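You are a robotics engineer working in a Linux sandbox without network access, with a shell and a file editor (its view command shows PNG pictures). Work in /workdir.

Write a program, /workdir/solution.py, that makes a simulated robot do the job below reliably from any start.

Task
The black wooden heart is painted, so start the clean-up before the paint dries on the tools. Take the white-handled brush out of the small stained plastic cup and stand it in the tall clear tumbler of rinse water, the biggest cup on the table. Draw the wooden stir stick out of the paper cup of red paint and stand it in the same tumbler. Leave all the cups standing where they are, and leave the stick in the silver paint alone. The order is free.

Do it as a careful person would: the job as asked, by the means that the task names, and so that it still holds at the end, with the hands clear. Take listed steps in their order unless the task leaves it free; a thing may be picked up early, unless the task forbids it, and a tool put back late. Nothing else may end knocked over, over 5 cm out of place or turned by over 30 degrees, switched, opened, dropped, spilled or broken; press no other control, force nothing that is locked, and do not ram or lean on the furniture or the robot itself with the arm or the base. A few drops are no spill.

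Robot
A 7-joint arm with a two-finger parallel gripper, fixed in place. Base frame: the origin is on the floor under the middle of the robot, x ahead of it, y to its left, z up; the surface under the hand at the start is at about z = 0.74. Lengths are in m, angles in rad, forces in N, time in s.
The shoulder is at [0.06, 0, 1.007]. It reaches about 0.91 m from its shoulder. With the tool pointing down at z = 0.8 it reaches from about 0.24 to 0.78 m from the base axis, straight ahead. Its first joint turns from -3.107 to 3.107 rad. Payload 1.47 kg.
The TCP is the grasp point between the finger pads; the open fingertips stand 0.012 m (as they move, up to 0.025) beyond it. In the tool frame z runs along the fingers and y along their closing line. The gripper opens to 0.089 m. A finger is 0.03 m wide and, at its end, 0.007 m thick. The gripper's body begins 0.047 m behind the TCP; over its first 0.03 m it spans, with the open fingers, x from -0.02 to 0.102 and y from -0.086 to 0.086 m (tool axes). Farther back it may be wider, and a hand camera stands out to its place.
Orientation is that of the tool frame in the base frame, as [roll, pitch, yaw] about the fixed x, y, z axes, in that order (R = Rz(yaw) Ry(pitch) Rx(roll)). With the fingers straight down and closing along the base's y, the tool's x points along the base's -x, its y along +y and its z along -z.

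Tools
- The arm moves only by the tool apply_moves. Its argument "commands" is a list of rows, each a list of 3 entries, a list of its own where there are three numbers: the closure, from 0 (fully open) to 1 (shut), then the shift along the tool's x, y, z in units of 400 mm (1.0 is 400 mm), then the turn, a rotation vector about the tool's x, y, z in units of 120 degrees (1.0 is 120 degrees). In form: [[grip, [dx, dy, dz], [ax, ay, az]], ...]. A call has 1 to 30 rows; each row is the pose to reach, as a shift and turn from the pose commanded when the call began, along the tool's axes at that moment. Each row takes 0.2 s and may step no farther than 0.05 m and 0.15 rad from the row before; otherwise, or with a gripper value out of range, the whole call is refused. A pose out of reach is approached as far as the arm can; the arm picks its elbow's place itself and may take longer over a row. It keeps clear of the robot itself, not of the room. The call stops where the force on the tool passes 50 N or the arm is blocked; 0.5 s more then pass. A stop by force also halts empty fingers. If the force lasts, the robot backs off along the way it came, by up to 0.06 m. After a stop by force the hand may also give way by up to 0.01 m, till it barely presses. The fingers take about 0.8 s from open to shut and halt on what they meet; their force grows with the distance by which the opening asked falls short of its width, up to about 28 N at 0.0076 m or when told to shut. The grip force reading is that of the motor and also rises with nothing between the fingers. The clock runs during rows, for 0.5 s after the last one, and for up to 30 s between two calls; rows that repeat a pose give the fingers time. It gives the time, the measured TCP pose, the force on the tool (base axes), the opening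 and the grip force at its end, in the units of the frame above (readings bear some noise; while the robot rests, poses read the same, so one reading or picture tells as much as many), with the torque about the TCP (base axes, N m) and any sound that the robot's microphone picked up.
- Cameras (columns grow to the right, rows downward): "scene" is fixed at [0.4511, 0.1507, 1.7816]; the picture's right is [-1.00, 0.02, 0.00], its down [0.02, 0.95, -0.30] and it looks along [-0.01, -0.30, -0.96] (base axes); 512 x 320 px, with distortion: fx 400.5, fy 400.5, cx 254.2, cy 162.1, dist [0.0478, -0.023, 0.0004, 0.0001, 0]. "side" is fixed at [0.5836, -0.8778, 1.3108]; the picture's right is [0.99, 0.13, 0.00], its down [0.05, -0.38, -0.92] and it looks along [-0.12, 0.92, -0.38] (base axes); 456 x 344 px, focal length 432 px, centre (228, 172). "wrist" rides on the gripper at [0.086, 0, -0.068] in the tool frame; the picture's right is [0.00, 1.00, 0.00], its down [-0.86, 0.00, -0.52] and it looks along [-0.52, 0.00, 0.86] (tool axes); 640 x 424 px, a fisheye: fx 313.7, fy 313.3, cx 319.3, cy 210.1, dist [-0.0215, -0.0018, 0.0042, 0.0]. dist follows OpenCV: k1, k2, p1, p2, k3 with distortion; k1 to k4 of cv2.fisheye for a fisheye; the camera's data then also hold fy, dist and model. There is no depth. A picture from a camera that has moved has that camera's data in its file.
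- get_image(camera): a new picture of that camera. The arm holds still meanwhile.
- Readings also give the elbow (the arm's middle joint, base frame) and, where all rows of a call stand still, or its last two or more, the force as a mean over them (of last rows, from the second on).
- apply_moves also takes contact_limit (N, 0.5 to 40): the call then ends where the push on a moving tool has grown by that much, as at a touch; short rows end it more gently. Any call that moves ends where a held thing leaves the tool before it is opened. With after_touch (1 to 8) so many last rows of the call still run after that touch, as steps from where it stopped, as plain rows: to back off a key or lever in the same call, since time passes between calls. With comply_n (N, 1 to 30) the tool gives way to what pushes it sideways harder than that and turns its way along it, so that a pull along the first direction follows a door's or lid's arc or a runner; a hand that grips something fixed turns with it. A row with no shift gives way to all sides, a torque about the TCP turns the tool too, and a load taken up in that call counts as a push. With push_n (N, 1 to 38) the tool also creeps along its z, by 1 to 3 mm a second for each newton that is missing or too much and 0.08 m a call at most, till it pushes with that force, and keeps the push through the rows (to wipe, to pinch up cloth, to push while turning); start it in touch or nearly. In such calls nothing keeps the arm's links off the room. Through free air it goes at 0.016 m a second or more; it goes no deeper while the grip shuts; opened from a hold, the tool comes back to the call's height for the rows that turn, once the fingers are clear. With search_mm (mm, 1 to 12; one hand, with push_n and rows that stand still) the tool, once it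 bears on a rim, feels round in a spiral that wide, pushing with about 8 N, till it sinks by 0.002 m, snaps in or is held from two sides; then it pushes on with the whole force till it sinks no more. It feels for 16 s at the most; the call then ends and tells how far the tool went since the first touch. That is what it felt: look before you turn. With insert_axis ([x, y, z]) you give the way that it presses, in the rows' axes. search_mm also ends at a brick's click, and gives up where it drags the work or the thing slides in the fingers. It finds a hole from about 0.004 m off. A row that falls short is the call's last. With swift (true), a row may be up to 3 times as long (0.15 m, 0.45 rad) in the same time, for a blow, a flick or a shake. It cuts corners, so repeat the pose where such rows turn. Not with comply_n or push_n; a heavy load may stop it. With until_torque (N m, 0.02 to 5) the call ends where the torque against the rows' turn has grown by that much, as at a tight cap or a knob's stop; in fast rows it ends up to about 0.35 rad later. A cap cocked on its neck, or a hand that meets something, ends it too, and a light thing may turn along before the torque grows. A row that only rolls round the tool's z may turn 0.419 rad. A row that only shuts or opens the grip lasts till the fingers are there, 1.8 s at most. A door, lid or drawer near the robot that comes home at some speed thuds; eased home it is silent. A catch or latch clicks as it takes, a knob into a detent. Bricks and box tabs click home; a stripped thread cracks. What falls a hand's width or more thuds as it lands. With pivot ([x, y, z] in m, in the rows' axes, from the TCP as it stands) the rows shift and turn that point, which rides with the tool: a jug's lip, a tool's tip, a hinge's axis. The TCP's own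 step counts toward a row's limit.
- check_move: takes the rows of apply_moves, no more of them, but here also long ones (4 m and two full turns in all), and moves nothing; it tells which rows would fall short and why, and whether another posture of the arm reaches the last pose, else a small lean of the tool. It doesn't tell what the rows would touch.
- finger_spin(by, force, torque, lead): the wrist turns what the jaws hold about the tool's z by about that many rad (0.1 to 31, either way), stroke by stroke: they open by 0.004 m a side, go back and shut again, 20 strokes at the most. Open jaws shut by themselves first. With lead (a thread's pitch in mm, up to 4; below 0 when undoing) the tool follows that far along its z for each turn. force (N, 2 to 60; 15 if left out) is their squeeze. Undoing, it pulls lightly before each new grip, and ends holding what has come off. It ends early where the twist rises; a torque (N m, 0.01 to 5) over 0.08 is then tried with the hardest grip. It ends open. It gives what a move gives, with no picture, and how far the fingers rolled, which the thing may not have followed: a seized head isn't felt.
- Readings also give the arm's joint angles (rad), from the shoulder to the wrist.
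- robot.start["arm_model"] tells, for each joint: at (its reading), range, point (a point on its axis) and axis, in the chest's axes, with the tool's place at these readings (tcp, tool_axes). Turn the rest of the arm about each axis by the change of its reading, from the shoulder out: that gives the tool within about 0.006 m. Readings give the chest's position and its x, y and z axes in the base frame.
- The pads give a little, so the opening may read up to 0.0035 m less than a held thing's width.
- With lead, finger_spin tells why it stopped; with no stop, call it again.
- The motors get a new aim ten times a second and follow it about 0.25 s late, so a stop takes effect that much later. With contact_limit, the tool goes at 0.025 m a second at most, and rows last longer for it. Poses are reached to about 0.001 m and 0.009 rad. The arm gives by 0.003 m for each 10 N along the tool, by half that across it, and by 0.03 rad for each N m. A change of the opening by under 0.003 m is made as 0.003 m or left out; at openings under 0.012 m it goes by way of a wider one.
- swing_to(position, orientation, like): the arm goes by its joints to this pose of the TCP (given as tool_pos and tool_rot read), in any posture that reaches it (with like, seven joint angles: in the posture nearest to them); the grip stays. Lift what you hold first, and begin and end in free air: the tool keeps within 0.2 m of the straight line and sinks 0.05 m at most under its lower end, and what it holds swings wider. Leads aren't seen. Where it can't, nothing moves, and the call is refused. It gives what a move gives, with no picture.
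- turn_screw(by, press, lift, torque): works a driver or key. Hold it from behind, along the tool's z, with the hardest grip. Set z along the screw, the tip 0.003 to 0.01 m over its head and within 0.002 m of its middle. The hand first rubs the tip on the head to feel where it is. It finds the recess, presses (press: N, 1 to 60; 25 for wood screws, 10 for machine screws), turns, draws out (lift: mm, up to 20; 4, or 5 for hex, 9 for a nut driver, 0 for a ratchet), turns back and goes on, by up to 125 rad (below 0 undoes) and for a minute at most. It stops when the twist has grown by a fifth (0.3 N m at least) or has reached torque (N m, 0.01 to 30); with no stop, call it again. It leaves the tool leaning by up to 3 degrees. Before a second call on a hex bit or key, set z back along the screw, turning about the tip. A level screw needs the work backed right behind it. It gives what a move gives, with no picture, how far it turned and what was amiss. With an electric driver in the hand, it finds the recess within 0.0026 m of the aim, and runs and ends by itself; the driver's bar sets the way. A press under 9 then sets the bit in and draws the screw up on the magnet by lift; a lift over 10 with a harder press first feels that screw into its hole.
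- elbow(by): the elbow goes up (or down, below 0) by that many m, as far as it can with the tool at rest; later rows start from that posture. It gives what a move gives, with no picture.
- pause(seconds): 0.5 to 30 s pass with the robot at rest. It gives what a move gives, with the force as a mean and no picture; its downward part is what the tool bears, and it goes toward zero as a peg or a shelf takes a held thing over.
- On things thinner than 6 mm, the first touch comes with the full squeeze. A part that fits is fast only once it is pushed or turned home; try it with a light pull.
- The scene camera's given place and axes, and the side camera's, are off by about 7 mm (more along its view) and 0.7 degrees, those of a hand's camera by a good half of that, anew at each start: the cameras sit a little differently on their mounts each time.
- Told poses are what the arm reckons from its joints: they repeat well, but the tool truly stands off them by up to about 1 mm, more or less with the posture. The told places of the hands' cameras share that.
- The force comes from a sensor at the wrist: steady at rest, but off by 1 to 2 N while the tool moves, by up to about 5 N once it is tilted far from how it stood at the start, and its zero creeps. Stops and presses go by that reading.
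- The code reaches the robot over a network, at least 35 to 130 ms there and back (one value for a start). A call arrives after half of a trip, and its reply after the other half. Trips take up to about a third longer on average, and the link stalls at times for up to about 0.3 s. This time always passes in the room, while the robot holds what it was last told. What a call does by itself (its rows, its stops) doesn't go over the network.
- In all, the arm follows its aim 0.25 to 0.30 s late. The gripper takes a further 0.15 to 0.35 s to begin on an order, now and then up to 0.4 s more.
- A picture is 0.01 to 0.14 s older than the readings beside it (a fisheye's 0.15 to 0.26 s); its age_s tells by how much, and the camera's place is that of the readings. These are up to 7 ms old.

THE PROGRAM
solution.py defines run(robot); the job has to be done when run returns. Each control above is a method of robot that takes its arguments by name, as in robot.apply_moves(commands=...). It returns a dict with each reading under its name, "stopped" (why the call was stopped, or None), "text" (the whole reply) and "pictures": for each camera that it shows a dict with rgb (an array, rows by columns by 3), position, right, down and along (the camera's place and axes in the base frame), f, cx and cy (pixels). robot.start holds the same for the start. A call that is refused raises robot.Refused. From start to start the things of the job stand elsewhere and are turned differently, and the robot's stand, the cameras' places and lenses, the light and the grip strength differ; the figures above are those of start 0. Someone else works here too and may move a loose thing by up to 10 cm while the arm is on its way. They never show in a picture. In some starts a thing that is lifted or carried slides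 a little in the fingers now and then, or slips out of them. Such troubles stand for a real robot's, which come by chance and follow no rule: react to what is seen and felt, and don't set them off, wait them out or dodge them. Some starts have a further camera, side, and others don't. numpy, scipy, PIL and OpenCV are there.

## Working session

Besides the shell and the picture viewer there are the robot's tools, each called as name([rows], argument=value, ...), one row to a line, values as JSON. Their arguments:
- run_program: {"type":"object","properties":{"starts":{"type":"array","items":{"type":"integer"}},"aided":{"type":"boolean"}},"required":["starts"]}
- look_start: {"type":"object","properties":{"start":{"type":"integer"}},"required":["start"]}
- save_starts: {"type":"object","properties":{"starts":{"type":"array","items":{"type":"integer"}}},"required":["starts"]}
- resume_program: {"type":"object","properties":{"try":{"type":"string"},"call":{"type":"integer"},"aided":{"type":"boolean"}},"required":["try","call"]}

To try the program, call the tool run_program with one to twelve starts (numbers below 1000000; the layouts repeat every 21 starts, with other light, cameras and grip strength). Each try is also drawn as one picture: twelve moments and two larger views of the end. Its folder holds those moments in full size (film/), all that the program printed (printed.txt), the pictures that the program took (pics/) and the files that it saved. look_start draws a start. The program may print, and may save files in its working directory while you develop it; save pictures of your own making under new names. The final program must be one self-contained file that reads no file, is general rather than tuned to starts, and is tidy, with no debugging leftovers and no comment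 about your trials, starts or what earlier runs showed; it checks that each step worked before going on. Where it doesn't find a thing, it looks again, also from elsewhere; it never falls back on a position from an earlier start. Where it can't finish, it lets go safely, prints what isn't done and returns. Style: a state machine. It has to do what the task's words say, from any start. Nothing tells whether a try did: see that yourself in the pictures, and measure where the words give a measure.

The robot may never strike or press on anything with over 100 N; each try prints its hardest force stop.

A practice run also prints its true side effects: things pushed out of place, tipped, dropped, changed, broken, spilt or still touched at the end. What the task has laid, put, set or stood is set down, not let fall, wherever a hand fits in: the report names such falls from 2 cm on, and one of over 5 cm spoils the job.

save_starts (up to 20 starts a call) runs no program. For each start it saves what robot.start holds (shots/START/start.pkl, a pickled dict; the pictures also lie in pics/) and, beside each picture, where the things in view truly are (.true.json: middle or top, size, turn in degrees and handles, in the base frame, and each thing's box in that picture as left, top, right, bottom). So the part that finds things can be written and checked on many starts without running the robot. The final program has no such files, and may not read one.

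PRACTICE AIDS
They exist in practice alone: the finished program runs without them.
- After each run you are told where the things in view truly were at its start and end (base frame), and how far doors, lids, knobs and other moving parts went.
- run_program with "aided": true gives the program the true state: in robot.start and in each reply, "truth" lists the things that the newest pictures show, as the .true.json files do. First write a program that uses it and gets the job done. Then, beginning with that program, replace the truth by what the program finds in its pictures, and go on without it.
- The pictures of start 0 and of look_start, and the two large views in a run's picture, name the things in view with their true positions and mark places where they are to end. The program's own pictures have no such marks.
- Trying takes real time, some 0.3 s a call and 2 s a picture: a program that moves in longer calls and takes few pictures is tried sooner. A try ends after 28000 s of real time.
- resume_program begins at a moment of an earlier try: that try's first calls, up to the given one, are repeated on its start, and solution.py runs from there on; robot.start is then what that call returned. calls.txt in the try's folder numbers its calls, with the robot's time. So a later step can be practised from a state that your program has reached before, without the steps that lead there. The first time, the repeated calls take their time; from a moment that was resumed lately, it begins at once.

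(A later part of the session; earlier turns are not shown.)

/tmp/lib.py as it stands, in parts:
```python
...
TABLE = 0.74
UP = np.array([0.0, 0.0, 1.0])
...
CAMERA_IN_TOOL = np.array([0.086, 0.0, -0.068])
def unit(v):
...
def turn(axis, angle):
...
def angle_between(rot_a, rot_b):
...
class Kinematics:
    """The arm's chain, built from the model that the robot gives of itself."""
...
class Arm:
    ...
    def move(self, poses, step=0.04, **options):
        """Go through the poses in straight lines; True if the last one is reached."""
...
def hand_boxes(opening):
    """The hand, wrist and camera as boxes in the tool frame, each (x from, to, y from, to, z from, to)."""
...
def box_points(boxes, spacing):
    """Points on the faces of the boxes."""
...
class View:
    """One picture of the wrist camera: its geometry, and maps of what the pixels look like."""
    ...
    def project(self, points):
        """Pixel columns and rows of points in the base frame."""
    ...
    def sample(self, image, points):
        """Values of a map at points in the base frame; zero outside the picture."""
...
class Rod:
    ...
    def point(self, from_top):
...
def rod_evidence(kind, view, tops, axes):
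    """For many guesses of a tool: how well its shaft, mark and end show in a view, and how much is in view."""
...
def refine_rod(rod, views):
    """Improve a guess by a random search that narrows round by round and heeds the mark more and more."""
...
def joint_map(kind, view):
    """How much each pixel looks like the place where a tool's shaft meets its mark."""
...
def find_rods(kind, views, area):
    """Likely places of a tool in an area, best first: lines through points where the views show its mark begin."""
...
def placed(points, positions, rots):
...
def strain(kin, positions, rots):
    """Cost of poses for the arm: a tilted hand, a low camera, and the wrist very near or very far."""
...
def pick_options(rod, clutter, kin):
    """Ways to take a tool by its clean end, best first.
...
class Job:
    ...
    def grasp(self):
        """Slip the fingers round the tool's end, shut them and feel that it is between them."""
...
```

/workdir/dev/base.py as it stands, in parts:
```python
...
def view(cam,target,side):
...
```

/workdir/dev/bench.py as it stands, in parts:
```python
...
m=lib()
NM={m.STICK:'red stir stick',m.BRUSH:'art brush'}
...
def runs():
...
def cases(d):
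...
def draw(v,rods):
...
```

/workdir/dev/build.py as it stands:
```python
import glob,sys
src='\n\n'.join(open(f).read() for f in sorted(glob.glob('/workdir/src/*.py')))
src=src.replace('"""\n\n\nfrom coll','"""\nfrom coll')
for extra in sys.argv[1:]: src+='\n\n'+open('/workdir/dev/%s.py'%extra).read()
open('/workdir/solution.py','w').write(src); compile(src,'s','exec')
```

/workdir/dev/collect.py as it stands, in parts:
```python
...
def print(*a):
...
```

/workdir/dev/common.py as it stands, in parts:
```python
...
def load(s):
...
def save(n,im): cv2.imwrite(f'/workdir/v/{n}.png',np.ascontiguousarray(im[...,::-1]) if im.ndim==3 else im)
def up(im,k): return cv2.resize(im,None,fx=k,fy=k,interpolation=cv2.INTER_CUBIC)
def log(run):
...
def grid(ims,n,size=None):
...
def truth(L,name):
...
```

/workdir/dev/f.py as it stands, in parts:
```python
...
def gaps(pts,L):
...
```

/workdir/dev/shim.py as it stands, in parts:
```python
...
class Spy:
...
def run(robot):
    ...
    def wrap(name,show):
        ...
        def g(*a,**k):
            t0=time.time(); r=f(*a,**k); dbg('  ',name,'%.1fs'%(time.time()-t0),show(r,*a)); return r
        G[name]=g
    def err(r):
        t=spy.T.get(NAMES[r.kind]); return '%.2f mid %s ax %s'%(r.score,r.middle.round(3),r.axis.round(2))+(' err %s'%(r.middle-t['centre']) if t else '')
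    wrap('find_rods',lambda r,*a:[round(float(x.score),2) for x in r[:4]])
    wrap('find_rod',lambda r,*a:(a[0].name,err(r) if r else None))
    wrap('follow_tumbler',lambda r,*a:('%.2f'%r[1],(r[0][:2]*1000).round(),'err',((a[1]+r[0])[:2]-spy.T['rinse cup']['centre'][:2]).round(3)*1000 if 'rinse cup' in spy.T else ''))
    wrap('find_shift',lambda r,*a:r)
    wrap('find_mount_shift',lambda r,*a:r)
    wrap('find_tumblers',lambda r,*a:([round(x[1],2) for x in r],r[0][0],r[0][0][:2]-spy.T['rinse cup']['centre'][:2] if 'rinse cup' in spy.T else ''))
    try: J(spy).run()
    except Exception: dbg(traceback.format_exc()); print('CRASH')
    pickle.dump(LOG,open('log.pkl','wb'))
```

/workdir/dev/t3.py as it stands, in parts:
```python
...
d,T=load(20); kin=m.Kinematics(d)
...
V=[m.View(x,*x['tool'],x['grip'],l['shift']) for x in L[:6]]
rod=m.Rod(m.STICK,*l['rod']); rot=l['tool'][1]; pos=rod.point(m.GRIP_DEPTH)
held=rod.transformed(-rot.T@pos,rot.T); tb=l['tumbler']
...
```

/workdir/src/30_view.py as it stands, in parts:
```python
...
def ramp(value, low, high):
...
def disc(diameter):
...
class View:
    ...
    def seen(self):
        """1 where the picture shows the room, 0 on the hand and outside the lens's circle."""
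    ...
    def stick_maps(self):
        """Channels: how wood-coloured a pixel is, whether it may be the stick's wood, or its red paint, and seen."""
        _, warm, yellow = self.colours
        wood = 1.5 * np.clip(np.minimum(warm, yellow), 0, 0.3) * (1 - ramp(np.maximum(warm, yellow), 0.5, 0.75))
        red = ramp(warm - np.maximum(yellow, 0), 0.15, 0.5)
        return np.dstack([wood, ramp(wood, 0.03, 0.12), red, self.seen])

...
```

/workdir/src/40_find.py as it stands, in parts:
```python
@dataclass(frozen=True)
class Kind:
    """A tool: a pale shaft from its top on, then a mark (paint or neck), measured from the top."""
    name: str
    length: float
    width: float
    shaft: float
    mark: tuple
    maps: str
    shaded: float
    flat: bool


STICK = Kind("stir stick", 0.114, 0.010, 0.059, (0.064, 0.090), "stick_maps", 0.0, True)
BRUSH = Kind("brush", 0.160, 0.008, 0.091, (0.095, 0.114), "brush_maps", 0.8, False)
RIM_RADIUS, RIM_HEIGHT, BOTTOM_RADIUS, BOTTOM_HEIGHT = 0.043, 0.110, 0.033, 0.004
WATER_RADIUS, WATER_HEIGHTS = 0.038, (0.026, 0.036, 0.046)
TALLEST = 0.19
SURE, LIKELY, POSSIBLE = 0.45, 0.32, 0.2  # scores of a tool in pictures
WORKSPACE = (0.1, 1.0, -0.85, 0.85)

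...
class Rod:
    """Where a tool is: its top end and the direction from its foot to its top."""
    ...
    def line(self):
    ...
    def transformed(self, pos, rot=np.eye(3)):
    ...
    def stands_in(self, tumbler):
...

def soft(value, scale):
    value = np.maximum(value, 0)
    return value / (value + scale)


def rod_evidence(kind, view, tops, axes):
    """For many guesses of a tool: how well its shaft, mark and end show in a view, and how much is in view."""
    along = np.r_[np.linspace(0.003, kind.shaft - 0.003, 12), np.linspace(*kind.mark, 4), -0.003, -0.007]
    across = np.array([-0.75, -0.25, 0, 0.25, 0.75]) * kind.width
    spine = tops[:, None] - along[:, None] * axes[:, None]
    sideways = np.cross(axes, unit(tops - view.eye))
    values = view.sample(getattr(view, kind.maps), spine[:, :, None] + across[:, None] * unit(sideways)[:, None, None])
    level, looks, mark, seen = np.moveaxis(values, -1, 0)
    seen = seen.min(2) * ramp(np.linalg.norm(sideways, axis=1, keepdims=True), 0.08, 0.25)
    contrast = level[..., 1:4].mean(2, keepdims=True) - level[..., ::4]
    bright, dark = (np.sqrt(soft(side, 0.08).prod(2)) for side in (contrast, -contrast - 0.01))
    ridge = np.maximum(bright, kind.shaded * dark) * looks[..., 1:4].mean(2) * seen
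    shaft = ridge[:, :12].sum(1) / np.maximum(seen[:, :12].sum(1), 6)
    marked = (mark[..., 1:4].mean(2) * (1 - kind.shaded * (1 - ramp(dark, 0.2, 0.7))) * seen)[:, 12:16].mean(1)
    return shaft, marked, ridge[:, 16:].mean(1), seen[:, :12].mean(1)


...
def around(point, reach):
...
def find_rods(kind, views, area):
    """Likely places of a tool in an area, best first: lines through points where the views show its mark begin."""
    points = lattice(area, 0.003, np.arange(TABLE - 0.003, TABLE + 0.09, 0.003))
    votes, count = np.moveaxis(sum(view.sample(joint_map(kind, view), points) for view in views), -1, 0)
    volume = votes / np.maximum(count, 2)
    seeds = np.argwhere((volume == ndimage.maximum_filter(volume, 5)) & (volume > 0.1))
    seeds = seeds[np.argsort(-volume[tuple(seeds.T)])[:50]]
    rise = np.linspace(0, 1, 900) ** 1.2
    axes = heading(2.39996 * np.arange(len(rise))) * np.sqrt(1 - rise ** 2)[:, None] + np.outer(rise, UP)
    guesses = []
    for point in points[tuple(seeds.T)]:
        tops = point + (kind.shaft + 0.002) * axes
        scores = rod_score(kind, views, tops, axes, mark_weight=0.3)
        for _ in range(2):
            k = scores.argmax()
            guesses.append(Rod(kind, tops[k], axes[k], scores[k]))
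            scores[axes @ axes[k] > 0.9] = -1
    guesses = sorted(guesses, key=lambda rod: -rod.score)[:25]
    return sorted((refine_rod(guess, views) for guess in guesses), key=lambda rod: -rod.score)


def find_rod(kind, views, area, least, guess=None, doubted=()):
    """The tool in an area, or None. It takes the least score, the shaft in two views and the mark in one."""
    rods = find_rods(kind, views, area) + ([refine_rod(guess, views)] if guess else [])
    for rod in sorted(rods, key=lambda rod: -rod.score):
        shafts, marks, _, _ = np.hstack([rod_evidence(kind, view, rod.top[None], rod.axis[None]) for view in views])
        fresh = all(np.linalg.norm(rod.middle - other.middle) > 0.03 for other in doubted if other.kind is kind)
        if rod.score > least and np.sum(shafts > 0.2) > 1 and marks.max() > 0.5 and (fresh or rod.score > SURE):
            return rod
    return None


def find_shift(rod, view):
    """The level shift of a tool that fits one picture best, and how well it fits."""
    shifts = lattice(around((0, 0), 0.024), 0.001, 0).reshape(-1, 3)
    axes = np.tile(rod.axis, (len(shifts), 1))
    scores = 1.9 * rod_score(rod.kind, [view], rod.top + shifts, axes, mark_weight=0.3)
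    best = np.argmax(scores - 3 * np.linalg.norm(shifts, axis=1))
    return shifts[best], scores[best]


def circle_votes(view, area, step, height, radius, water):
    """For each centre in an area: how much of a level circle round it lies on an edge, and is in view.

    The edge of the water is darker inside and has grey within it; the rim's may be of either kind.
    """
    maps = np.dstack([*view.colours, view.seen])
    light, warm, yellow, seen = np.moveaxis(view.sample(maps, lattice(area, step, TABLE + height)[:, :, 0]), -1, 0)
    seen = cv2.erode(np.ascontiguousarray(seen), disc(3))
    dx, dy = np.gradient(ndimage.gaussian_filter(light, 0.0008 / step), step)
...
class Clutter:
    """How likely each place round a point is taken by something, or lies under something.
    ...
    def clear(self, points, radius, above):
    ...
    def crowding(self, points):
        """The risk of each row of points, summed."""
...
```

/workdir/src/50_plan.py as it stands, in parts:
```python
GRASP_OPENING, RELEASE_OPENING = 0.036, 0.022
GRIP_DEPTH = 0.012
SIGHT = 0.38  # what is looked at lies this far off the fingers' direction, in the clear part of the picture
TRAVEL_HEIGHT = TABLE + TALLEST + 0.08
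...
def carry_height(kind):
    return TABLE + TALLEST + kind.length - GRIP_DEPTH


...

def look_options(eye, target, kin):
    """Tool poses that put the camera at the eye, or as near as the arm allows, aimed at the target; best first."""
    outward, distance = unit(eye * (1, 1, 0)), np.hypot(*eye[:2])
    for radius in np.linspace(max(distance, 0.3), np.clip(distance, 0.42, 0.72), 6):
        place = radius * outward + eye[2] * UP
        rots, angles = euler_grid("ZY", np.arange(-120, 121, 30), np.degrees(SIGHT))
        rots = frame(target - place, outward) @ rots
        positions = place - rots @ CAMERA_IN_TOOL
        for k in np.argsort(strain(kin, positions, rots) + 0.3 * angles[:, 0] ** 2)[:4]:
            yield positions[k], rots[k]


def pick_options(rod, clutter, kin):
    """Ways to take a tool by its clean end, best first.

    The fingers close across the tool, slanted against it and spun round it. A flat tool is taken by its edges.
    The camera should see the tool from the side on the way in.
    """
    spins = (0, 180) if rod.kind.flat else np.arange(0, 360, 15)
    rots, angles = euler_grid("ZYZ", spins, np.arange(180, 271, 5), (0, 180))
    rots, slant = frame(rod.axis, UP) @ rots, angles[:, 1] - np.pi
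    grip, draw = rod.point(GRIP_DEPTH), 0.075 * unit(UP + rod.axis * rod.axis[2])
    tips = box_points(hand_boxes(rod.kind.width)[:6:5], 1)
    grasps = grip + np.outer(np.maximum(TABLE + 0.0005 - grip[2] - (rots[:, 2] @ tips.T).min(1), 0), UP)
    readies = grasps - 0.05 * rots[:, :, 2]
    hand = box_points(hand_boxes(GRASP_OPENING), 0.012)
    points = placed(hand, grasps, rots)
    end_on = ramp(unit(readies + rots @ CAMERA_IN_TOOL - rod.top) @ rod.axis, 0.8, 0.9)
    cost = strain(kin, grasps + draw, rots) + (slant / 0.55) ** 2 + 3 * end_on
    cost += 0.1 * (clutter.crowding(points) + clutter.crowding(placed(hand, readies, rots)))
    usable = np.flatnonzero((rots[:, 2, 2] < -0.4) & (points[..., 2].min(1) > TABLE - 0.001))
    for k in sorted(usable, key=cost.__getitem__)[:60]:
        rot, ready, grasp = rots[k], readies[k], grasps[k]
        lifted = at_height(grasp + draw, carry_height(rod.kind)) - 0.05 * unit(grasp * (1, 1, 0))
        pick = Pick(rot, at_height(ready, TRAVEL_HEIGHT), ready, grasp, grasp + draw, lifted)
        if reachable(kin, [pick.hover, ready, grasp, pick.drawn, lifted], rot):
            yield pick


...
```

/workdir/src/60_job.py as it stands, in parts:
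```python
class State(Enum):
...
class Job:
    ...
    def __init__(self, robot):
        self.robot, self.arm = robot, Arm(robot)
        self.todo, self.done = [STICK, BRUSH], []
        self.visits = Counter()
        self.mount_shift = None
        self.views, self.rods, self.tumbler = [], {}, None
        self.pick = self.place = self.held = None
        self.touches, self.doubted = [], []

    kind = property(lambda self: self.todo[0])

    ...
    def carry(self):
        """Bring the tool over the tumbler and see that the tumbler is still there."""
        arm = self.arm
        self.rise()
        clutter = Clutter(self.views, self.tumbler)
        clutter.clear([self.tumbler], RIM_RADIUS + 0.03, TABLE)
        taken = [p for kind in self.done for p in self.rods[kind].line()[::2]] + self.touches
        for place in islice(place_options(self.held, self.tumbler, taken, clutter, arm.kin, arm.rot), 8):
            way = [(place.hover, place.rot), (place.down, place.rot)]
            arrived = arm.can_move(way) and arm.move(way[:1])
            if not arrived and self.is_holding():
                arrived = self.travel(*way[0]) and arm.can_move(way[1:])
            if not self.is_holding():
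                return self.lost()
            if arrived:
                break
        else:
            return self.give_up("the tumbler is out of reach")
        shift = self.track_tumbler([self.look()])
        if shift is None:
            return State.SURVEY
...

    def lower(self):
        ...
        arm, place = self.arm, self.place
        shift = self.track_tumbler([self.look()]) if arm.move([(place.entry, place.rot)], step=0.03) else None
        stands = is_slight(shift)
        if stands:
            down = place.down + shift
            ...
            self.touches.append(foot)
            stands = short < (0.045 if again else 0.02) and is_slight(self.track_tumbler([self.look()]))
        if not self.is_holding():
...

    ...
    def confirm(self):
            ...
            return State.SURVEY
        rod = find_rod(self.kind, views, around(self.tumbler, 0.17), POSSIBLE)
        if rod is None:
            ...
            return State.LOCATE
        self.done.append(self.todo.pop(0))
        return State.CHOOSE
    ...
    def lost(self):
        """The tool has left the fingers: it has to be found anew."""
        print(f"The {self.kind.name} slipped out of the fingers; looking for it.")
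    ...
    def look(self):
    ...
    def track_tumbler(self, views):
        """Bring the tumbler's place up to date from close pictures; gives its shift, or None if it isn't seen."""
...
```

```bash
cd /workdir; python3 - <<'E'
s=open('src/40_find.py').read()
old=s[s.index("    contrast = level[..., 1:4].mean(2, keepdims"):s.index("    return shaft, marked, ridge")]
new='''    inner = np.float32([0, 0.15, 0.7, 0.15, 0])
    contrast = (level @ inner)[..., None] - level[..., ::4]
    bright, dark = (np.sqrt(soft(side, 0.08).prod(2)) for side in (contrast, -contrast - 0.01))
    ridge = np.maximum(bright, kind.shaded * dark) * (looks @ inner) * seen
    shaft = ridge[:, :12].sum(1) / np.maximum(seen[:, :12].sum(1), 6)
    marked = ((mark @ inner) * (1 - kind.shaded * (1 - ramp(dark, 0.2, 0.7))) * seen)[:, 12:16].mean(1)
'''
s=s.replace(old,new)
open('src/40_find.py','w').write(s)
s=open('src/30_view.py').read()
s=s.replace('''        _, warm, yellow = self.colours
        wood =''','''        _, warm, yellow = self.colours
        blue_cast = cv2.blur(cv2.morphologyEx(warm, cv2.MORPH_OPEN, disc(15)), (5, 5)).clip(-0.12, 0)
        warm = warm - blue_cast
        wood =''')
open('src/30_view.py','w').write(s)
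E
cd dev; python3 t9.py; timeout 500 python3 bench.py 009 010 011 012 | cut -c1-200
```

```text
('brush', False) [0.08, 0.09, 0.09, 0.1, 0.1, 0.1, 0.1, 0.11, 0.11, 0.12, 0.12, 0.12, 0.12, 0.12, 0.13, 0.13, 0.13, 0.13, 0.13, 0.14, 0.15, 0.16, 0.16, 0.17, 0.19, 0.19, 0.19, 0.19, 0.2, 0.22] 010_start17 012_start46
('brush', True) [0.42, 0.42, 0.5, 0.55, 0.56, 0.57, 0.58, 0.62, 0.62, 0.62, 0.66, 0.66, 0.69, 0.7, 0.73, 0.73, 0.74, 0.77, 0.77, 0.79, 0.84, 0.85] 008_start4 011_start46
('stir stick', False) [-1, -1, -1, -1, -1, -1, -1] 008_start17 012_start50
('stir stick', True) [0.21, 0.27, 0.27, 0.32, 0.38, 0.41, 0.41, 0.45, 0.47, 0.48, 0.49, 0.49, 0.51, 0.53, 0.53, 0.54, 0.55, 0.56, 0.56, 0.58, 0.6, 0.6, 0.62, 0.63, 0.63, 0.65, 0.65, 0.65, 0.66, 0.69, 0.7, 0.73, 0.73, 0.73, 0.73, 0.73, 0.74, 0.74, 0.74, 0.74, 0.74, 0.75, 0.75, 0.75, 0.75] 012_start52 012_start53
009_start21 0 survey4 brush home true 0.55 hit 0.49 false 0.23 [ 0.7  -0.08  0.79] err [ 7.  8. -0.] 3.1s SECOND
009_start26 6 survey4 stir stick lying true 0.12 hit 0.00 false 0.28 [ 0.68 -0.13  0.76] err  3.4s MISS
009_start26 6 survey7 stir stick lying true 0.24 hit 0.00 false 0.31 [ 0.68 -0.13  0.77] err  6.0s MISS
009_start26 6 survey7 brush home true 0.38 hit 0.38 false 0.29 [ 0.72 -0.1   0.84] err [-0.  3. -2.] 5.9s SECOND
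009_start26 15 close2 brush home true 0.18 hit 0.18 false 0.27 [ 0.88 -0.1   0.81] err [-2.  3.  2.] 1.4s SECOND
009_start31 0 survey4 brush home true 0.75 hit 0.55 false 0.22 [ 0.87 -0.47  0.78] err [10.  8. -3.] 3.5s SECOND
009_start31 6 survey7 brush lying true 0.42 hit 0.00 false 0.37 [ 0.69 -0.14  0.77] err  5.9s MISS
009_start38 9 survey4 brush lying true 0.38 hit 0.28 false 0.31 [ 0.68 -0.16  0.79] err [ 3.  9. -7.] 3.4s SECOND
011_start51 0 survey4 brush home true 0.73 hit 0.27 false 0.26 [ 0.7  -0.06  0.79] err [ 1. -3.  8.] 3.3s SECOND
011_start51 13 survey4 stir stick tumbler true 0.22 hit 0.22 false 0.38 [ 0.62 -0.09  0.8 ] err [ 1.  2. -9.] 3.5s SECOND
012_start56 13 survey4 stir stick tumbler true 0.17 hit 0.00 false 0.26 [ 0.66 -0.17  0.77] err  3.3s MISS
012_start56 13 survey7 stir stick tumbler true 0.18 hit 0.00 false 0.35 [ 0.84 -0.57  0.79] err  5.7s MISS
012_start56 24 survey4 stir stick tumbler true 0.17 hit 0.00 false 0.29 [ 0.66 -0.15  0.79] err  3.3s MISS
012_start56 24 survey7 stir stick tumbler true 0.18 hit 0.00 false 0.37 [ 0.85 -0.58  0.78] err  5.7s MISS
012_start56 33 survey4 stir stick tumbler true 0.18 hit 0.00 false 0.32 [ 0.65 -0.17  0.77] err  3.3s MISS
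012_start56 33 survey10 stir stick tumbler true 0.20 hit 0.00 false 0.34 [ 0.85 -0.57  0.79] err  7.9s MISS
012_start56 45 survey4 stir stick tumbler true 0.17 hit 0.00 false 0.31 [ 0.65 -0.15  0.79] err  3.2s MISS
012_start56 45 survey10 stir stick tumbler true 0.16 hit 0.00 false 0.30 [ 0.9  -0.53  0.79] err  8.1s MISS
('close', 'brush', 'home') 31 true min/med 0.18 0.74 hit min/med 0.18 0.74 false med/max 0.25 0.32 bad 1
('close', 'brush', 'lying') 7 true min/med 0.39 0.51 hit min/med 0.39 0.51 false med/max 0.28 0.32 bad 0
('close', 'brush', 'tumbler') 19 true min/med 0.43 0.69 hit min/med 0.44 0.69 false med/max 0.17 0.38 bad 0
('close', 'stir stick', 'home') 20 true min/med 0.75 0.78 hit min/med 0.75 0.78 false med/max 0.27 0.38 bad 0
('close', 'stir stick', 'lying') 8 true min/med 0.26 0.66 hit min/med 0.26 0.66 false med/max 0.19 0.25 bad 0
('close', 'stir stick', 'tumbler') 19 true min/med 0.32 0.69 hit min/med 0.32 0.69 false med/max 0.14 0.26 bad 0
('surve', 'brush', 'home') 39 true min/med 0.32 0.75 hit min/med 0.27 0.72 false med/max 0.25 0.44 bad 4
('surve', 'brush', 'lying') 14 true min/med 0.37 0.44 hit min/med 0.00 0.42 false med/max 0.29 0.38 bad 2
('surve', 'stir stick', 'home') 28 true min/med 0.68 0.75 hit min/med 0.68 0.74 false med/max 0.28 0.37 bad 0
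('surve', 'stir stick', 'lying') 16 true min/med 0.12 0.56 hit min/med 0.00 0.56 false med/max 0.31 0.41 bad 2
('surve', 'stir stick', 'tumbler') 9 true min/med 0.16 0.18 hit min/med 0.00 0.00 false med/max 0.32 0.38 bad 9
```

```bash
cd /workdir/dev; cat > t11.py <<'E'
from bench import *
ims=[]
for d,ii in (('011_start51',0),('009_start31',0),('009_start21',0),('009_start31',6),('009_start38',9)):
    for i,typ,k,V,t in cases(d):
        if i!=ii or k is not m.BRUSH or typ!=('survey7' if (d,ii)==('009_start31',6) else 'survey4'): continue
        R=m.find_rods(k,V,m.WORKSPACE); r=m.refine_rod(t,V)
        print(d,'true',round(r.score,2),r.top,r.axis)
        print(np.hstack([m.rod_evidence(k,v,r.top[None],r.axis[None]) for v in V]).round(2))
        j=r.point(k.shaft+0.002); print('joint',[float(v.sample(m.joint_map(k,v),j[None])[0,0].round(2)) for v in V])
        for x in R[:4]: y=m.refine_rod(x,V); print('   ',round(x.score,2),x.top,x.axis,'again',round(y.score,2))
        for v in V[:4]:
            x,y=[int(a) for a in v.project(t.middle)]; x=np.clip(x,0,639); y=np.clip(y,0,423); ims.append(up(np.pad(draw(v,[(t,(0,255,0)),(R[0],(255,0,255))]),((99,99),(99,99),(0,0)))[y+29:y+169,x+29:x+169],2))
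save('a',grid(ims,4))
E
python3 t11.py
```

```text
011_start51 true 0.73 [0.8241 0.0241 0.8828] [-0.0123  0.4846  0.8746]
[[0.   0.68 0.72 0.8 ]
 [0.   0.01 1.   1.  ]
 [0.   0.   0.   0.  ]
 [0.   1.   1.   0.75]]
joint [0.0, 0.2800000011920929, 0.550000011920929, 0.6499999761581421]
    0.58 [0.8317 0.0351 0.8766] [0.0807 0.6145 0.7848] again 0.72
    0.29 [0.8513 0.043  0.8501] [0.4388 0.817  0.374 ] again 0.29
    0.27 [0.8231 0.0196 0.8917] [0.1228 0.5621 0.8179] again 0.47
    0.26 [0.8498 0.0696 0.8157] [0.2605 0.9441 0.2018] again 0.26
009_start31 true 0.75 [ 0.8741 -0.0305  0.8821] [0.0033 0.4964 0.8681]
[[0.   0.73 0.77 0.81]
 [0.   0.06 0.98 1.  ]
 [0.   0.   0.   0.  ]
 [0.   1.   1.   0.67]]
joint [0.0, 0.3400000035762787, 0.6299999952316284, 0.7099999785423279]
    0.59 [ 0.8577 -0.0541  0.8875] [-0.1838  0.2405  0.9531] again 0.58
    0.56 [ 0.8571 -0.0531  0.8889] [-0.1764  0.2697  0.9466] again 0.6
    0.55 [ 0.8816 -0.0193  0.88  ] [0.0989 0.6087 0.7872] again 0.75
    0.5 [ 0.8717 -0.0325  0.8899] [0.0128 0.491  0.871 ] again 0.75
009_start21 true 0.55 [ 0.8192 -0.0315  0.894 ] [-0.0058  0.4704  0.8825]
[[0.   0.14 0.74 0.84]
 [0.   0.02 1.   1.  ]
 [0.   0.   0.   0.  ]
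 [0.   1.   1.   0.79]]
joint [0.0, 0.44999998807907104, 0.6200000047683716, 0.6800000071525574]
    0.6 [ 0.8138 -0.0395  0.8953] [-0.103   0.3363  0.9361] again 0.64
    0.49 [ 0.8286 -0.0186  0.8829] [0.0759 0.5885 0.8049] again 0.51
    0.44 [ 0.8319 -0.014   0.8824] [0.1361 0.6489 0.7486] again 0.5
    0.32 [0.8671 0.0009 0.8399] [0.4947 0.8158 0.2996] again 0.32
009_start31 true 0.42 [ 0.7436 -0.2329  0.7435] [ 0.1685 -0.9855 -0.0183]
[[0.   0.35 0.54 0.25 0.37 0.08 0.19]
 [0.   1.   0.99 0.   0.01 0.03 0.  ]
 [0.   0.   0.   0.21 0.   0.1  0.07]
 [0.   1.   1.   1.   1.   1.   1.  ]]
joint [0.0, 0.3799999952316284, 0.47999998927116394, 0.18000000715255737, 0.23000000417232513, 0.38999998569488525, 0.2800000011920929]
    0.37 [ 0.6535 -0.2052  0.8055] [-0.4414 -0.7782  0.4467] again 0.37
    0.33 [ 0.5844 -0.1763  0.8197] [-0.8271 -0.1463  0.5427] again 0.34
    0.33 [ 0.6288 -0.2167  0.8648] [-0.3822 -0.6083  0.6956] again 0.32
    0.3 [ 0.6448 -0.1668  0.775 ] [-0.8548 -0.5186  0.0201] again 0.3
009_start38 true 0.38 [ 0.8773 -0.2077  0.7407] [0.9905 0.1376 0.0074]
[[0.   0.23 0.52 0.42]
 [0.   0.08 0.97 0.99]
 [0.   0.   0.   0.  ]
 [0.   1.   1.   1.  ]]
joint [0.0, 0.12999999523162842, 0.4099999964237213, 0.3400000035762787]
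    0.31 [ 0.6141 -0.1958  0.783 ] [-0.872  -0.4799 -0.0959] again 0.31
    0.3 [ 0.6315 -0.1102  0.8225] [-0.8108  0.4029  0.4245] again 0.3
    0.28 [ 0.8753 -0.1977  0.7371] [0.9794 0.2017 0.0006] again 0.37
    0.27 [ 0.8625 -0.21    0.7435] [0.9891 0.1361 0.0569] again 0.37
```

View /workdir/v/a.png

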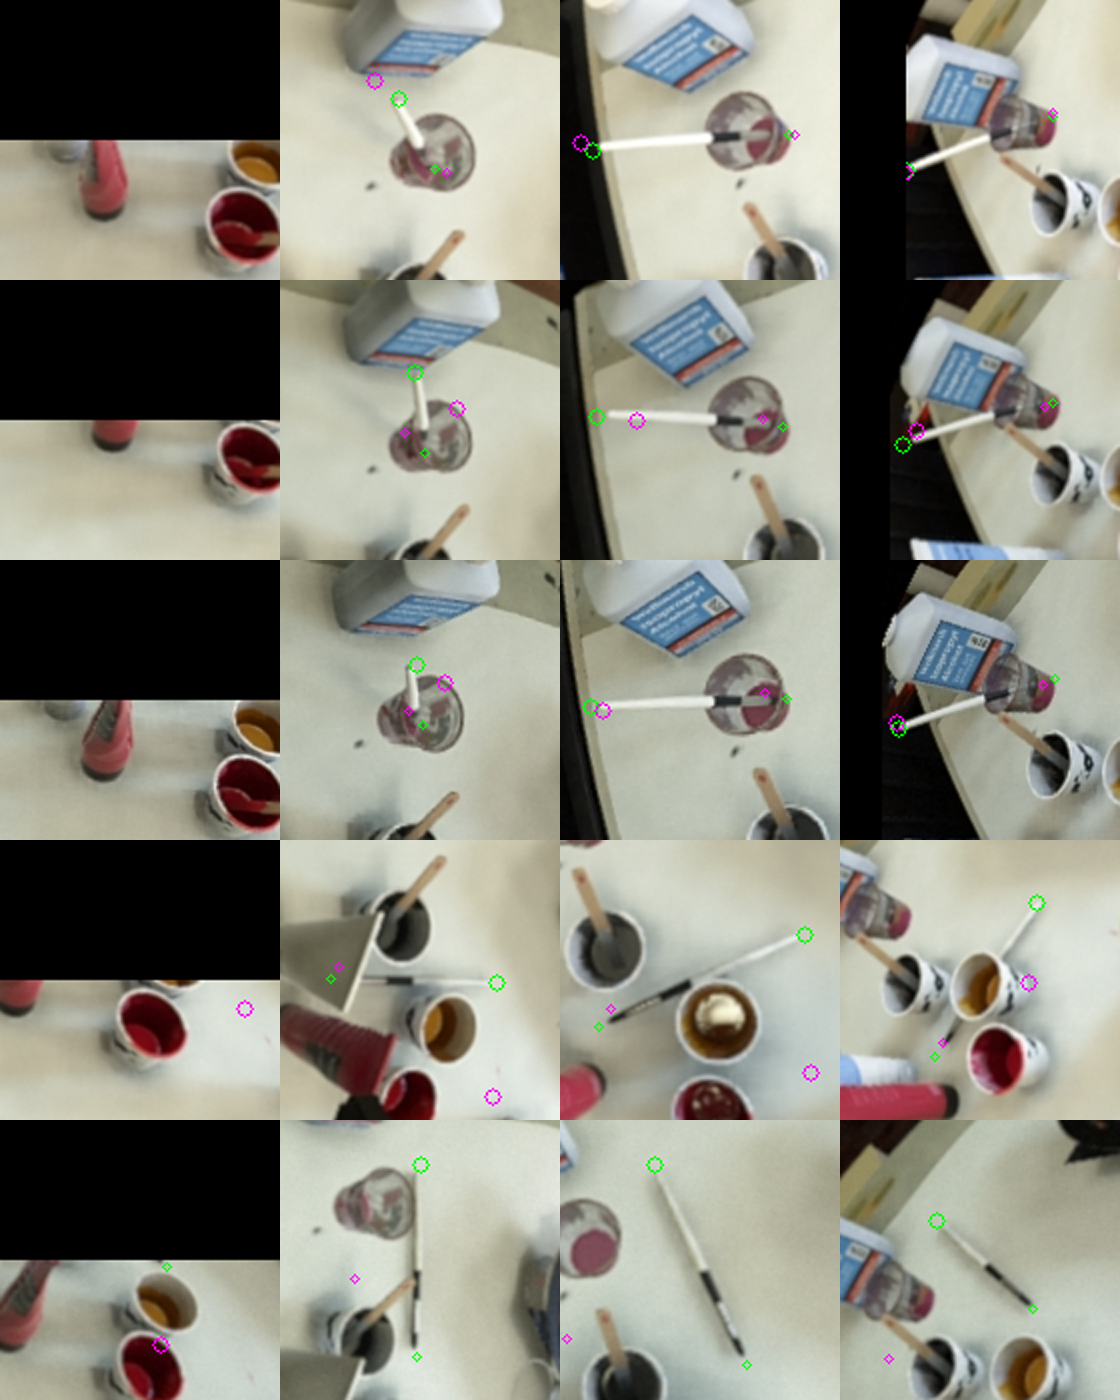

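```bash
cd /workdir; python3 - <<'E'
s=open('src/40_find.py').read()
s=s.replace('''    guesses = sorted(guesses, key=lambda rod: -rod.score)[:25]
    return sorted((refine_rod(guess, views) for guess in guesses), key=lambda rod: -rod.score)
''','''    for keep in (25, 8):
        guesses = [refine_rod(guess, views) for guess in best_first(guesses)[:keep]]
    return best_first(guesses)
''')
s=s.replace('''def soft(value''','''def best_first(rods):
    return sorted(rods, key=lambda rod: -rod.score)


def soft(value''')
s=s.replace("    for rod in sorted(rods, key=lambda rod: -rod.score):\n        shafts","    for rod in best_first(rods):\n        shafts")
s=s.replace('''def circle_votes''','''def find_slide(rod, view):
    """How far a held tool has slid along its length, by where its mark begins in a picture; 0 if that isn't clear."""
    slides = np.arange(-0.02, 0.05, 0.001)
    _, looks, mark, seen = view.sample(getattr(view, rod.kind.maps), rod.point(rod.kind.shaft + 0.002 + slides)).T
    shaft, marked = (np.convolve(values * seen, np.ones(10) / 10, "valid") for values in (looks * (1 - mark), mark))
    fit = shaft[:-10] * marked[10:]
    return slides[10 + fit.argmax()] if fit.max() > 0.4 else 0.0


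def circle_votes''')
open('src/40_find.py','w').write(s)
E
cd dev; cat > t8.py <<'E'
from bench import *
for d in runs():
    if d<'010': continue
    out=[]
    for l in log(d):
        if l.get('held') is None or l['tag']!='carry': continue
        k=m.BRUSH if l['kind']=='brush' else m.STICK; t=truth([l],NM[k])
        if not t: continue
        pos,rot=l['tool']; h=m.Rod(k,*l['held']); mid=rot.T@(t['centre']-pos); e=mid-h.middle
        v=m.View(l,pos,rot,l['grip'],l['shift'])
        out.append('%s true %.0f est %.0f'%(k.name[:2],-e@h.axis*1000,1000*m.find_slide(h.transformed(pos,rot),v)))
    print(d,' | '.join(out))
E
python3 t8.py
```

```text
010_start17 st true 1 est -1 | br true 8 est 23
010_start4 st true -3 est -2 | br true 3 est 14
010_start40 st true -2 est -2 | br true 5 est 0
010_start41 br true -1 est -2
010_start43 st true -3 est -4 | br true 3 est 14
010_start45 st true -1 est -3 | br true -1 est 0
011_start44 st true -2 est -1 | br true 11 est 6
011_start46 st true -4 est -3 | st true -3 est -2 | br true -1 est -2
011_start49 st true -1 est -1 | br true 0 est -3
011_start51 st true -3 est -3 | br true 5 est 4
012_start41 st true -4 est -2 | br true 4 est 0
012_start46 st true -1 est -2 | br true 2 est 0
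012_start47 st true -5 est -2 | br true 12 est 7 | br true 12 est 6 | br true 18 est 11 | br true 18 est 12 | br true 20 est 13 | br true 22 est 14 | br true 24 est 15 | br true 27 est 16
012_start48 st true -1 est -1 | br true 1 est -2
012_start50 st true -1 est -1 | br true -2 est 0
012_start52 st true -3 est -2 | br true -3 est -3
012_start53 st true -1 est -1 | br true -0 est 0
012_start54 st true -3 est -1 | br true 2 est 1
012_start55 st true -3 est -1 | br true 1 est -1
012_start56 st true -3 est -2 | br true 0 est -4
```

```bash
cd /workdir; python3 - <<'E'
s=open('src/40_find.py').read()
i=s.index('def find_slide'); j=s.index('def circle_votes'); s=s[:i]+s[j:]
i=s.index('@dataclass(frozen=True)'); j=s.index('RIM_RADIUS, RIM_HEIGHT')
s=s[:i]+'''@dataclass(frozen=True)
class Kind:
    """A tool: a pale shaft from its top on, then a mark (paint or neck). Lengths count from the top."""
    name: str
    length: float
    width: float
    shaft: float
    mark: tuple
    grip: float
    flat: bool
    maps: str
    shaded: float  # how much a shaft that looks darker than the table counts
    faint: float  # the least score at which it counts as seen through the tumbler


STICK = Kind("stir stick", length=0.114, width=0.010, shaft=0.059, mark=(0.064, 0.090), grip=0.012, flat=True,
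             maps="stick_maps", shaded=0.0, faint=0.1)
BRUSH = Kind("brush", length=0.160, width=0.008, shaft=0.091, mark=(0.095, 0.114), grip=0.022, flat=False,
             maps="brush_maps", shaded=0.8, faint=0.28)
'''+s[j:]
s=s.replace("SURE, LIKELY, POSSIBLE = 0.45, 0.32, 0.2","SURE, LIKELY, POSSIBLE = 0.45, 0.36, 0.24")
s=s.replace('''def find_shift(''','''def find_standing(kind, views, tumbler):
    """The tool as it stands in the tumbler, or None."""
    rods = find_rods(kind, views, around(tumbler, 0.05))
    return next((rod for rod in rods if rod.score > kind.faint and rod.stands_in(tumbler)), None)


def find_shift(''')
open('src/40_find.py','w').write(s)

s=open('src/50_plan.py').read()
s=s.replace("GRIP_DEPTH = 0.012\n","")
s=s.replace("return TABLE + TALLEST + kind.length - GRIP_DEPTH","return TABLE + TALLEST + 0.02 + kind.length - kind.grip")
s=s.replace("rod.point(GRIP_DEPTH)","rod.point(rod.kind.grip)")
s=s.replace("- 0.05 * unit(grasp * (1, 1, 0))","- 0.06 * unit(grasp * (1, 1, 0))")
s=s.replace('''def look_options(''','''def facing(pos, rot, target):
    """The hand's rotation, tipped as little as need be for the camera to have the target in clear view."""
    for _ in range(2):
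        x, y, z = rot.T @ (target - pos) - CAMERA_IN_TOOL
        pitch, roll = np.arctan2(-x, z) - SIGHT, np.arctan2(-y, z)
        rot = rot @ turn((roll - np.clip(roll, -0.3, 0.3), np.clip(pitch, -0.12, 0.12) - pitch, 0), 1)
    return rot


def look_options(''')
open('src/50_plan.py','w').write(s)

s=open('src/60_job.py').read()
s=s.replace('''            way = [(place.hover, place.rot), (place.down, place.rot)]
''','''            glance = facing(place.hover, place.rot, self.tumbler + RIM_HEIGHT / 2 * UP)
            way = [(place.hover, glance), (place.hover, place.rot), (place.down, place.rot)]
''')
s=s.replace('''        shift = self.track_tumbler([self.look()]) if arm.move([(place.entry, place.rot)], step=0.03) else None
''','''        arrived = arm.move([(place.hover, place.rot), (place.entry, place.rot)], step=0.03)
        shift = self.track_tumbler([self.look()]) if arrived else None
''')
s=s.replace("short < (0.045 if again else 0.02)","short < (0.05 if again else 0.024)")
i=s.index("        rod = find_rod(self.kind, views, around(self.tumbler, 0.17), POSSIBLE)"); j=s.index("        self.done.append")
s=s[:i]+'''        rod = find_standing(self.kind, views, self.tumbler)
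        if rod is None:
            return State.SURVEY
        self.rods[self.kind] = rod
'''+s[j:]
s=s.replace('''        """The tool has left the fingers: it has to be found anew."""''','''        """The tool has left the fingers: it has to be found anew, in the tumbler or elsewhere."""''')
s=s.replace('''        self.held = None
        return State.SURVEY

    def give_up''','''        self.held = None
        return State.CONFIRM

    def give_up''')
open('src/60_job.py','w').write(s)
s=open('dev/shim.py').read()
s=s.replace("    wrap('find_shift'","    wrap('find_standing',lambda r,*a:(a[0].name,err(r) if r else None))\n    wrap('find_shift'")
s=s.replace("[round(x[1],2) for x in r]","[round(float(x[1]),2) for x in r]")
open('dev/shim.py','w').write(s)
E
cd dev; sed -i 's/m.GRIP_DEPTH/0.012/' t3.py; cat > t12.py <<'E'
from bench import *
L=log('012_start47')
for l in L:
    if l['tag']=='carry':
        pos,rot=l['tool']; t=np.array([0.383,-0.243,0.795]); r=m.facing(pos,rot,t); x,y,z=r.T@(t-pos)-m.CAMERA_IN_TOOL
        print(np.degrees([m.angle_between(r,rot),np.arctan2(-x,z),np.arctan2(-y,z)]).round(), r[:,2])
E
python3 t12.py; time python3 e.py 010
```

```text
[ 1. 15. -0.] [-0.0263 -0.0441 -0.9987]
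[33. 14. -2.] [-0.0576 -0.0374 -0.9976]
[ 55.  14. -12.] [-0.4685 -0.0117 -0.8834]
[31. 14.  1.] [-0.0892 -0.03   -0.9956]
[34. 14.  3.] [-0.0006 -0.0963 -0.9954]
[35. 14.  2.] [-0.0023 -0.1043 -0.9945]
[35. 14.  3.] [-0.0019 -0.1057 -0.9944]
[34. 14.  3.] [-0.0009 -0.1056 -0.9944]
[34. 14.  2.] [-0.004  -0.0967 -0.9953]
brush 10 texture 0.87 [ 0.5 -0.1 -0.9] [-0.7 -0.6 -0.3] 35 2nd 3 011_start44
brush 11 texture 0.87 [ 0.5 -0.1 -0.9] [-0.7 -0.6 -0.3] 35 2nd 9 012_start50
brush 12 texture 0.87 [ 0.5 -0.2 -0.9] [-0.7 -0.6 -0.3] 35 2nd 11 012_start56
brush 13 texture 0.87 [ 0.5 -0.1 -0.9] [-0.7 -0.6 -0.3] 35 2nd 4 012_start47
brush 13 texture 0.87 [ 0.5 -0.1 -0.9] [-0.7 -0.6 -0.3] 35 2nd 11 012_start52
brush 20 alcohol 0.82 [ 0.3 -0.2 -0.9] [-0.6 -0.8 -0.1] 25 2nd 22 010_start41
brush 22 texture 0.82 [ 0.4 -0.1 -0.9] [-0.6 -0.8 -0.2] 30 2nd 21 010_start41
brush 23 alcohol 0.82 [ 0.4 -0.1 -0.9] [-0.6 -0.8 -0.2] 30 2nd 21 010_start41
brush gaps [10, 11, 12, 13, 13, 20, 22, 23, 23, 23, 23, 24, 24, 25, 26, 26, 27, 27, 27, 27, 28, 28, 28, 29, 29, 30] second [3, 9, 11, 4, 11, 22, 21, 21, 21, 22, 20, 21, 21, 23, 24, 25, 27, 23, 23, 27, 28, 24, 24, 25, 29, 29] slants Counter({25: 10, 30: 7, 35: 5, 20: 4})
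stir  8 red pai 0.57 [ 0.2  0.4 -0.9] [0.4 0.8 0.4] 10 2nd 8 012_start41
stir  8 red pai 0.57 [ 0.2  0.4 -0.9] [0.4 0.8 0.4] 10 2nd 8 012_start54
stir  8 red pai 0.62 [ 0.2  0.4 -0.9] [0.4 0.8 0.4] 10 2nd 8 012_start47
stir  9 red pai 0.57 [ 0.2  0.4 -0.9] [0.4 0.8 0.4] 10 2nd 9 010_start4
stir  9 red pai 0.57 [ 0.2  0.4 -0.9] [0.4 0.8 0.4] 10 2nd 9 010_start41
stir  9 red pai 0.57 [ 0.2  0.4 -0.9] [0.4 0.8 0.4] 10 2nd 9 010_start43
stir  9 red pai 0.57 [ 0.2  0.4 -0.9] [0.4 0.8 0.4] 10 2nd 9 011_start46
stir  9 red pai 0.57 [ 0.2  0.4 -0.9] [0.4 0.8 0.5] 10 2nd 9 010_start17
stir  gaps [8, 8, 8, 9, 9, 9, 9, 9, 9, 10, 10, 10, 10, 10, 10, 11, 11, 12, 12, 12] second [8, 8, 8, 9, 9, 9, 9, 9, 9, 10, 10, 10, 11, 10, 10, 11, 11, 11, 12, 12] slants Counter({10: 20})
real	0m18.501s
user	0m33.391s
sys	0m2.617s
```

```bash
cd /workdir/dev; for sg in 1.7 2.5; do sed -i -E "s/gaussian_filter\(self.risk, [0-9.]+\)/gaussian_filter(self.risk, $sg)/" ../src/40_find.py; echo sigma $sg; python3 e.py 010 | grep -v "^stir  *[0-9]"; done; cat f.py
```

```text
sigma 1.7
brush 10 texture 0.87 [ 0.5 -0.1 -0.9] [-0.7 -0.6 -0.3] 35 2nd 3 011_start44
brush 11 texture 0.87 [ 0.5 -0.1 -0.9] [-0.7 -0.6 -0.3] 35 2nd 9 012_start50
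brush 12 texture 0.87 [ 0.5 -0.2 -0.9] [-0.7 -0.6 -0.3] 35 2nd 11 012_start56
brush 13 texture 0.87 [ 0.5 -0.1 -0.9] [-0.7 -0.6 -0.3] 35 2nd 4 012_start47
brush 13 texture 0.87 [ 0.5 -0.1 -0.9] [-0.7 -0.6 -0.3] 35 2nd 11 012_start52
brush 20 alcohol 0.82 [ 0.3 -0.2 -0.9] [-0.6 -0.8 -0.1] 25 2nd 22 010_start41
brush 20 alcohol 0.82 [ 0.3 -0.2 -0.9] [-0.7 -0.7 -0.1] 25 2nd 23 011_start46
brush 22 texture 0.82 [ 0.4 -0.1 -0.9] [-0.6 -0.8 -0.2] 30 2nd 21 010_start41
brush gaps [10, 11, 12, 13, 13, 20, 20, 22, 24, 25, 26, 26, 26, 26, 27, 27, 27, 27, 27, 27, 28, 28, 28, 29, 29, 30] second [3, 9, 11, 4, 11, 22, 23, 21, 21, 23, 23, 23, 24, 25, 27, 23, 23, 23, 24, 27, 28, 24, 24, 25, 29, 29] slants Counter({25: 14, 35: 5, 20: 4, 30: 3})
stir  gaps [8, 8, 8, 9, 9, 9, 9, 9, 9, 10, 10, 10, 10, 10, 10, 11, 11, 12, 12, 12] second [8, 8, 8, 9, 9, 9, 9, 9, 9, 10, 10, 10, 11, 10, 10, 11, 11, 11, 12, 12] slants Counter({10: 20})
sigma 2.5
brush 10 texture 0.87 [ 0.5 -0.1 -0.9] [-0.7 -0.6 -0.3] 35 2nd 11 011_start44
brush 11 texture 0.87 [ 0.5 -0.1 -0.9] [-0.7 -0.6 -0.3] 35 2nd 9 012_start50
brush 12 texture 0.87 [ 0.5 -0.2 -0.9] [-0.7 -0.6 -0.3] 35 2nd 11 012_start56
brush 13 texture 0.87 [ 0.5 -0.1 -0.9] [-0.7 -0.6 -0.3] 35 2nd 11 012_start52
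brush 13 texture 0.87 [ 0.5 -0.1 -0.9] [-0.7 -0.6 -0.3] 35 2nd 13 012_start47
brush 20 alcohol 0.82 [ 0.3 -0.2 -0.9] [-0.7 -0.7 -0.1] 25 2nd 23 011_start46
brush 22 texture 0.82 [ 0.4 -0.1 -0.9] [-0.6 -0.8 -0.2] 30 2nd 21 010_start41
brush 24 alcohol 0.82 [ 0.4 -0.1 -0.9] [-0.6 -0.8 -0.1] 30 2nd 21 010_start41
brush gaps [10, 11, 12, 13, 13, 20, 22, 24, 25, 25, 26, 26, 26, 26, 27, 27, 27, 27, 27, 27, 28, 28, 28, 29, 29, 30] second [11, 9, 11, 11, 13, 23, 21, 21, 23, 22, 23, 23, 24, 25, 27, 23, 23, 23, 24, 27, 28, 24, 24, 25, 29, 29] slants Counter({25: 14, 35: 5, 20: 4, 30: 3})
stir  gaps [8, 8, 8, 9, 9, 9, 9, 9, 9, 10, 10, 10, 10, 10, 10, 11, 11, 12, 12, 12] second [8, 8, 8, 9, 9, 9, 9, 9, 9, 10, 10, 10, 11, 10, 10, 11, 11, 11, 12, 12] slants Counter({10: 20})
from common import *
m=lib()
def gaps(pts,L):
    out={}
    for n,r in (('red paint tube',0.024),('texture paste tube',0.028),('alcohol bottle',0.045),('pearl paint bottle',0.018),('gold paint cup',0.028),('silver paint cup',0.028),('red paint cup',0.028),('stained cup',0.026)):
        t=truth(L,n)
        if t is None: continue
        c=np.array(t['centre']); top=t['foot_top_z'][1]+(0.012 if 'pearl' in n else 0)
        if 'tube' in n or 'alcohol' in n:
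            a=np.radians(t['yaw']); d=(pts[:,:2]-c[:2])@np.array([[np.cos(a),-np.sin(a)],[np.sin(a),np.cos(a)]])
            hy=t['size'][1]/2*(np.clip((top-pts[:,2])/0.12,0.08,1) if 'tube' in n else 1)
            h=np.hypot(np.maximum(abs(d[:,0])-t['size'][0]/2,0),np.maximum(abs(d[:,1])-hy,0))
        else: h=np.maximum(np.linalg.norm(pts[:,:2]-c[:2],axis=1)-r,0)
        g=np.hypot(h,np.maximum(pts[:,2]-top,0)); out[n]=(g.min(),g.argmin())
    return out
if __name__=='__main__':
  L=log('006_start2'); kin=m.Kinematics(load(2)[0])
  for n in ('red paint tube','texture paste tube','alcohol bottle','alcohol bottle cap','stained cup'): print(n,{k:v for k,v in truth(L,n).items() if k!='box'})
  H=m.box_points(m.hand_boxes(0.036),0.006)
  for k,nm,spins in ((m.STICK,'red stir stick',(0,)),(m.BRUSH,'art brush',np.arange(0,360,15))):
    t=truth(L[:4],nm); u=taxis(t); rod=m.Rod(k,t['centre']+u*k.length/2,u)
    for spin in spins:
      for sl in range(25,56,5):
        for fl in (0,180):
            rot=m.frame(u,m.UP)@m.euler_grid('ZYZ',spin,180+sl,fl)[0][0]; G=rod.point(0.015)
            if k is m.BRUSH and not m.reachable(kin,[G-[.05,0,0],G*[1,1,0]+[-.05,0.02,1.075]],rot): continue
            far=m.reachable(kin,[G,G*[1,1,0]+[0,0.02,1.075]],rot)
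            g=gaps(H@rot.T+G,L); b=sorted(g.items(),key=lambda x:x[1][0])[:2]
            if k is m.BRUSH and rot[2,0]>0: print(k.name[:5],spin,sl,fl,'far' if far else '   ',rot[:,2].round(2),round(rot[2,0],2),[(n[:7]+n[-3:],int(v[0]*1000),(H[v[1]]*1000).astype(int).tolist()) for n,v in b])
```

```bash
cd /workdir/dev; sed -i -E "s/gaussian_filter\(self.risk, [0-9.]+\)/gaussian_filter(self.risk, 1.7)/" ../src/40_find.py; cat > t13.py <<'E'
from f import *
import itertools
L=log('012_start52'); kin=m.Kinematics(load(0)[0]); H=m.box_points(m.hand_boxes(0.036),0.006)
i=[i for i,l in enumerate(L) if l['tag']=='approach' and l['kind']=='brush'][0]; l=L[i]
V=[m.View(x,*x['tool'],x['grip'],l['shift']) for x in L[:i] if x['tag'] in('survey','locate','confirm')]
rod=m.Rod(m.BRUSH,*l['rod']); R=m.Clutter(V,rod.top); R.clear(rod.line(), 0.012 + 0.025 * rod.axis[2], min(rod.top[2] - 0.04, 0.74 + 0.065))
hand=m.box_points(m.hand_boxes(0.036),0.012)
for p in itertools.islice(m.pick_options(rod,R,kin),40):
    g=gaps(np.vstack([H@p.rot.T+x for x in (p.ready,p.grasp,p.drawn)]),L[:i+1]); n,(d,k)=sorted(g.items(),key=lambda x:x[1][0])[0]
    sl=np.arccos(-p.rot[:,2]@rod.axis)
    print(p.rot[:,2].round(2),p.rot[:,0].round(2),'slant %.0f strain %.2f crowd %.2f'%(np.degrees(sl),m.strain(kin,p.drawn[None],p.rot[None])[0],0.1*(R.crowding(m.placed(hand,p.grasp[None],p.rot[None]))+R.crowding(m.placed(hand,p.ready[None],p.rot[None])))[0]),n[:7],int(d*1000),(H[k%len(H)]*1000).astype(int),k//len(H))
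E
python3 t13.py
```

```text
[ 0.49 -0.15 -0.86] [-0.73 -0.61 -0.31] slant 35 strain 0.76 crowd 2.51 texture 13 [  40   49 -105] 1
[ 0.46  0.03 -0.89] [-0.57 -0.76 -0.31] slant 40 strain 1.17 crowd 2.07 texture 11 [  20   71 -100] 1
[ 0.5   0.09 -0.86] [-0.52 -0.76 -0.39] slant 45 strain 0.76 crowd 2.09 texture 5 [ 20  71 -52] 0
[ 0.55 -0.09 -0.83] [-0.68 -0.62 -0.39] slant 40 strain 0.75 crowd 2.71 texture 4 [  40   49 -111] 1
[ 0.55  0.16 -0.82] [-0.48 -0.75 -0.46] slant 50 strain 0.80 crowd 2.14 texture 3 [ 14  71 -52] 0
[ 0.61 -0.04 -0.79] [-0.63 -0.62 -0.46] slant 45 strain 0.91 crowd 3.14 texture 0 [  40   55 -117] 1
[ 0.59  0.22 -0.78] [-0.43 -0.73 -0.53] slant 55 strain 0.99 crowd 2.21 texture 4 [  8  71 -52] 0
```

```bash
cd /workdir; sed -i 's/key=cost.__getitem__)\[:60\]/key=cost.__getitem__)[:150]/' src/50_plan.py; python3 dev/build.py shim
```

```text
(no output)
```

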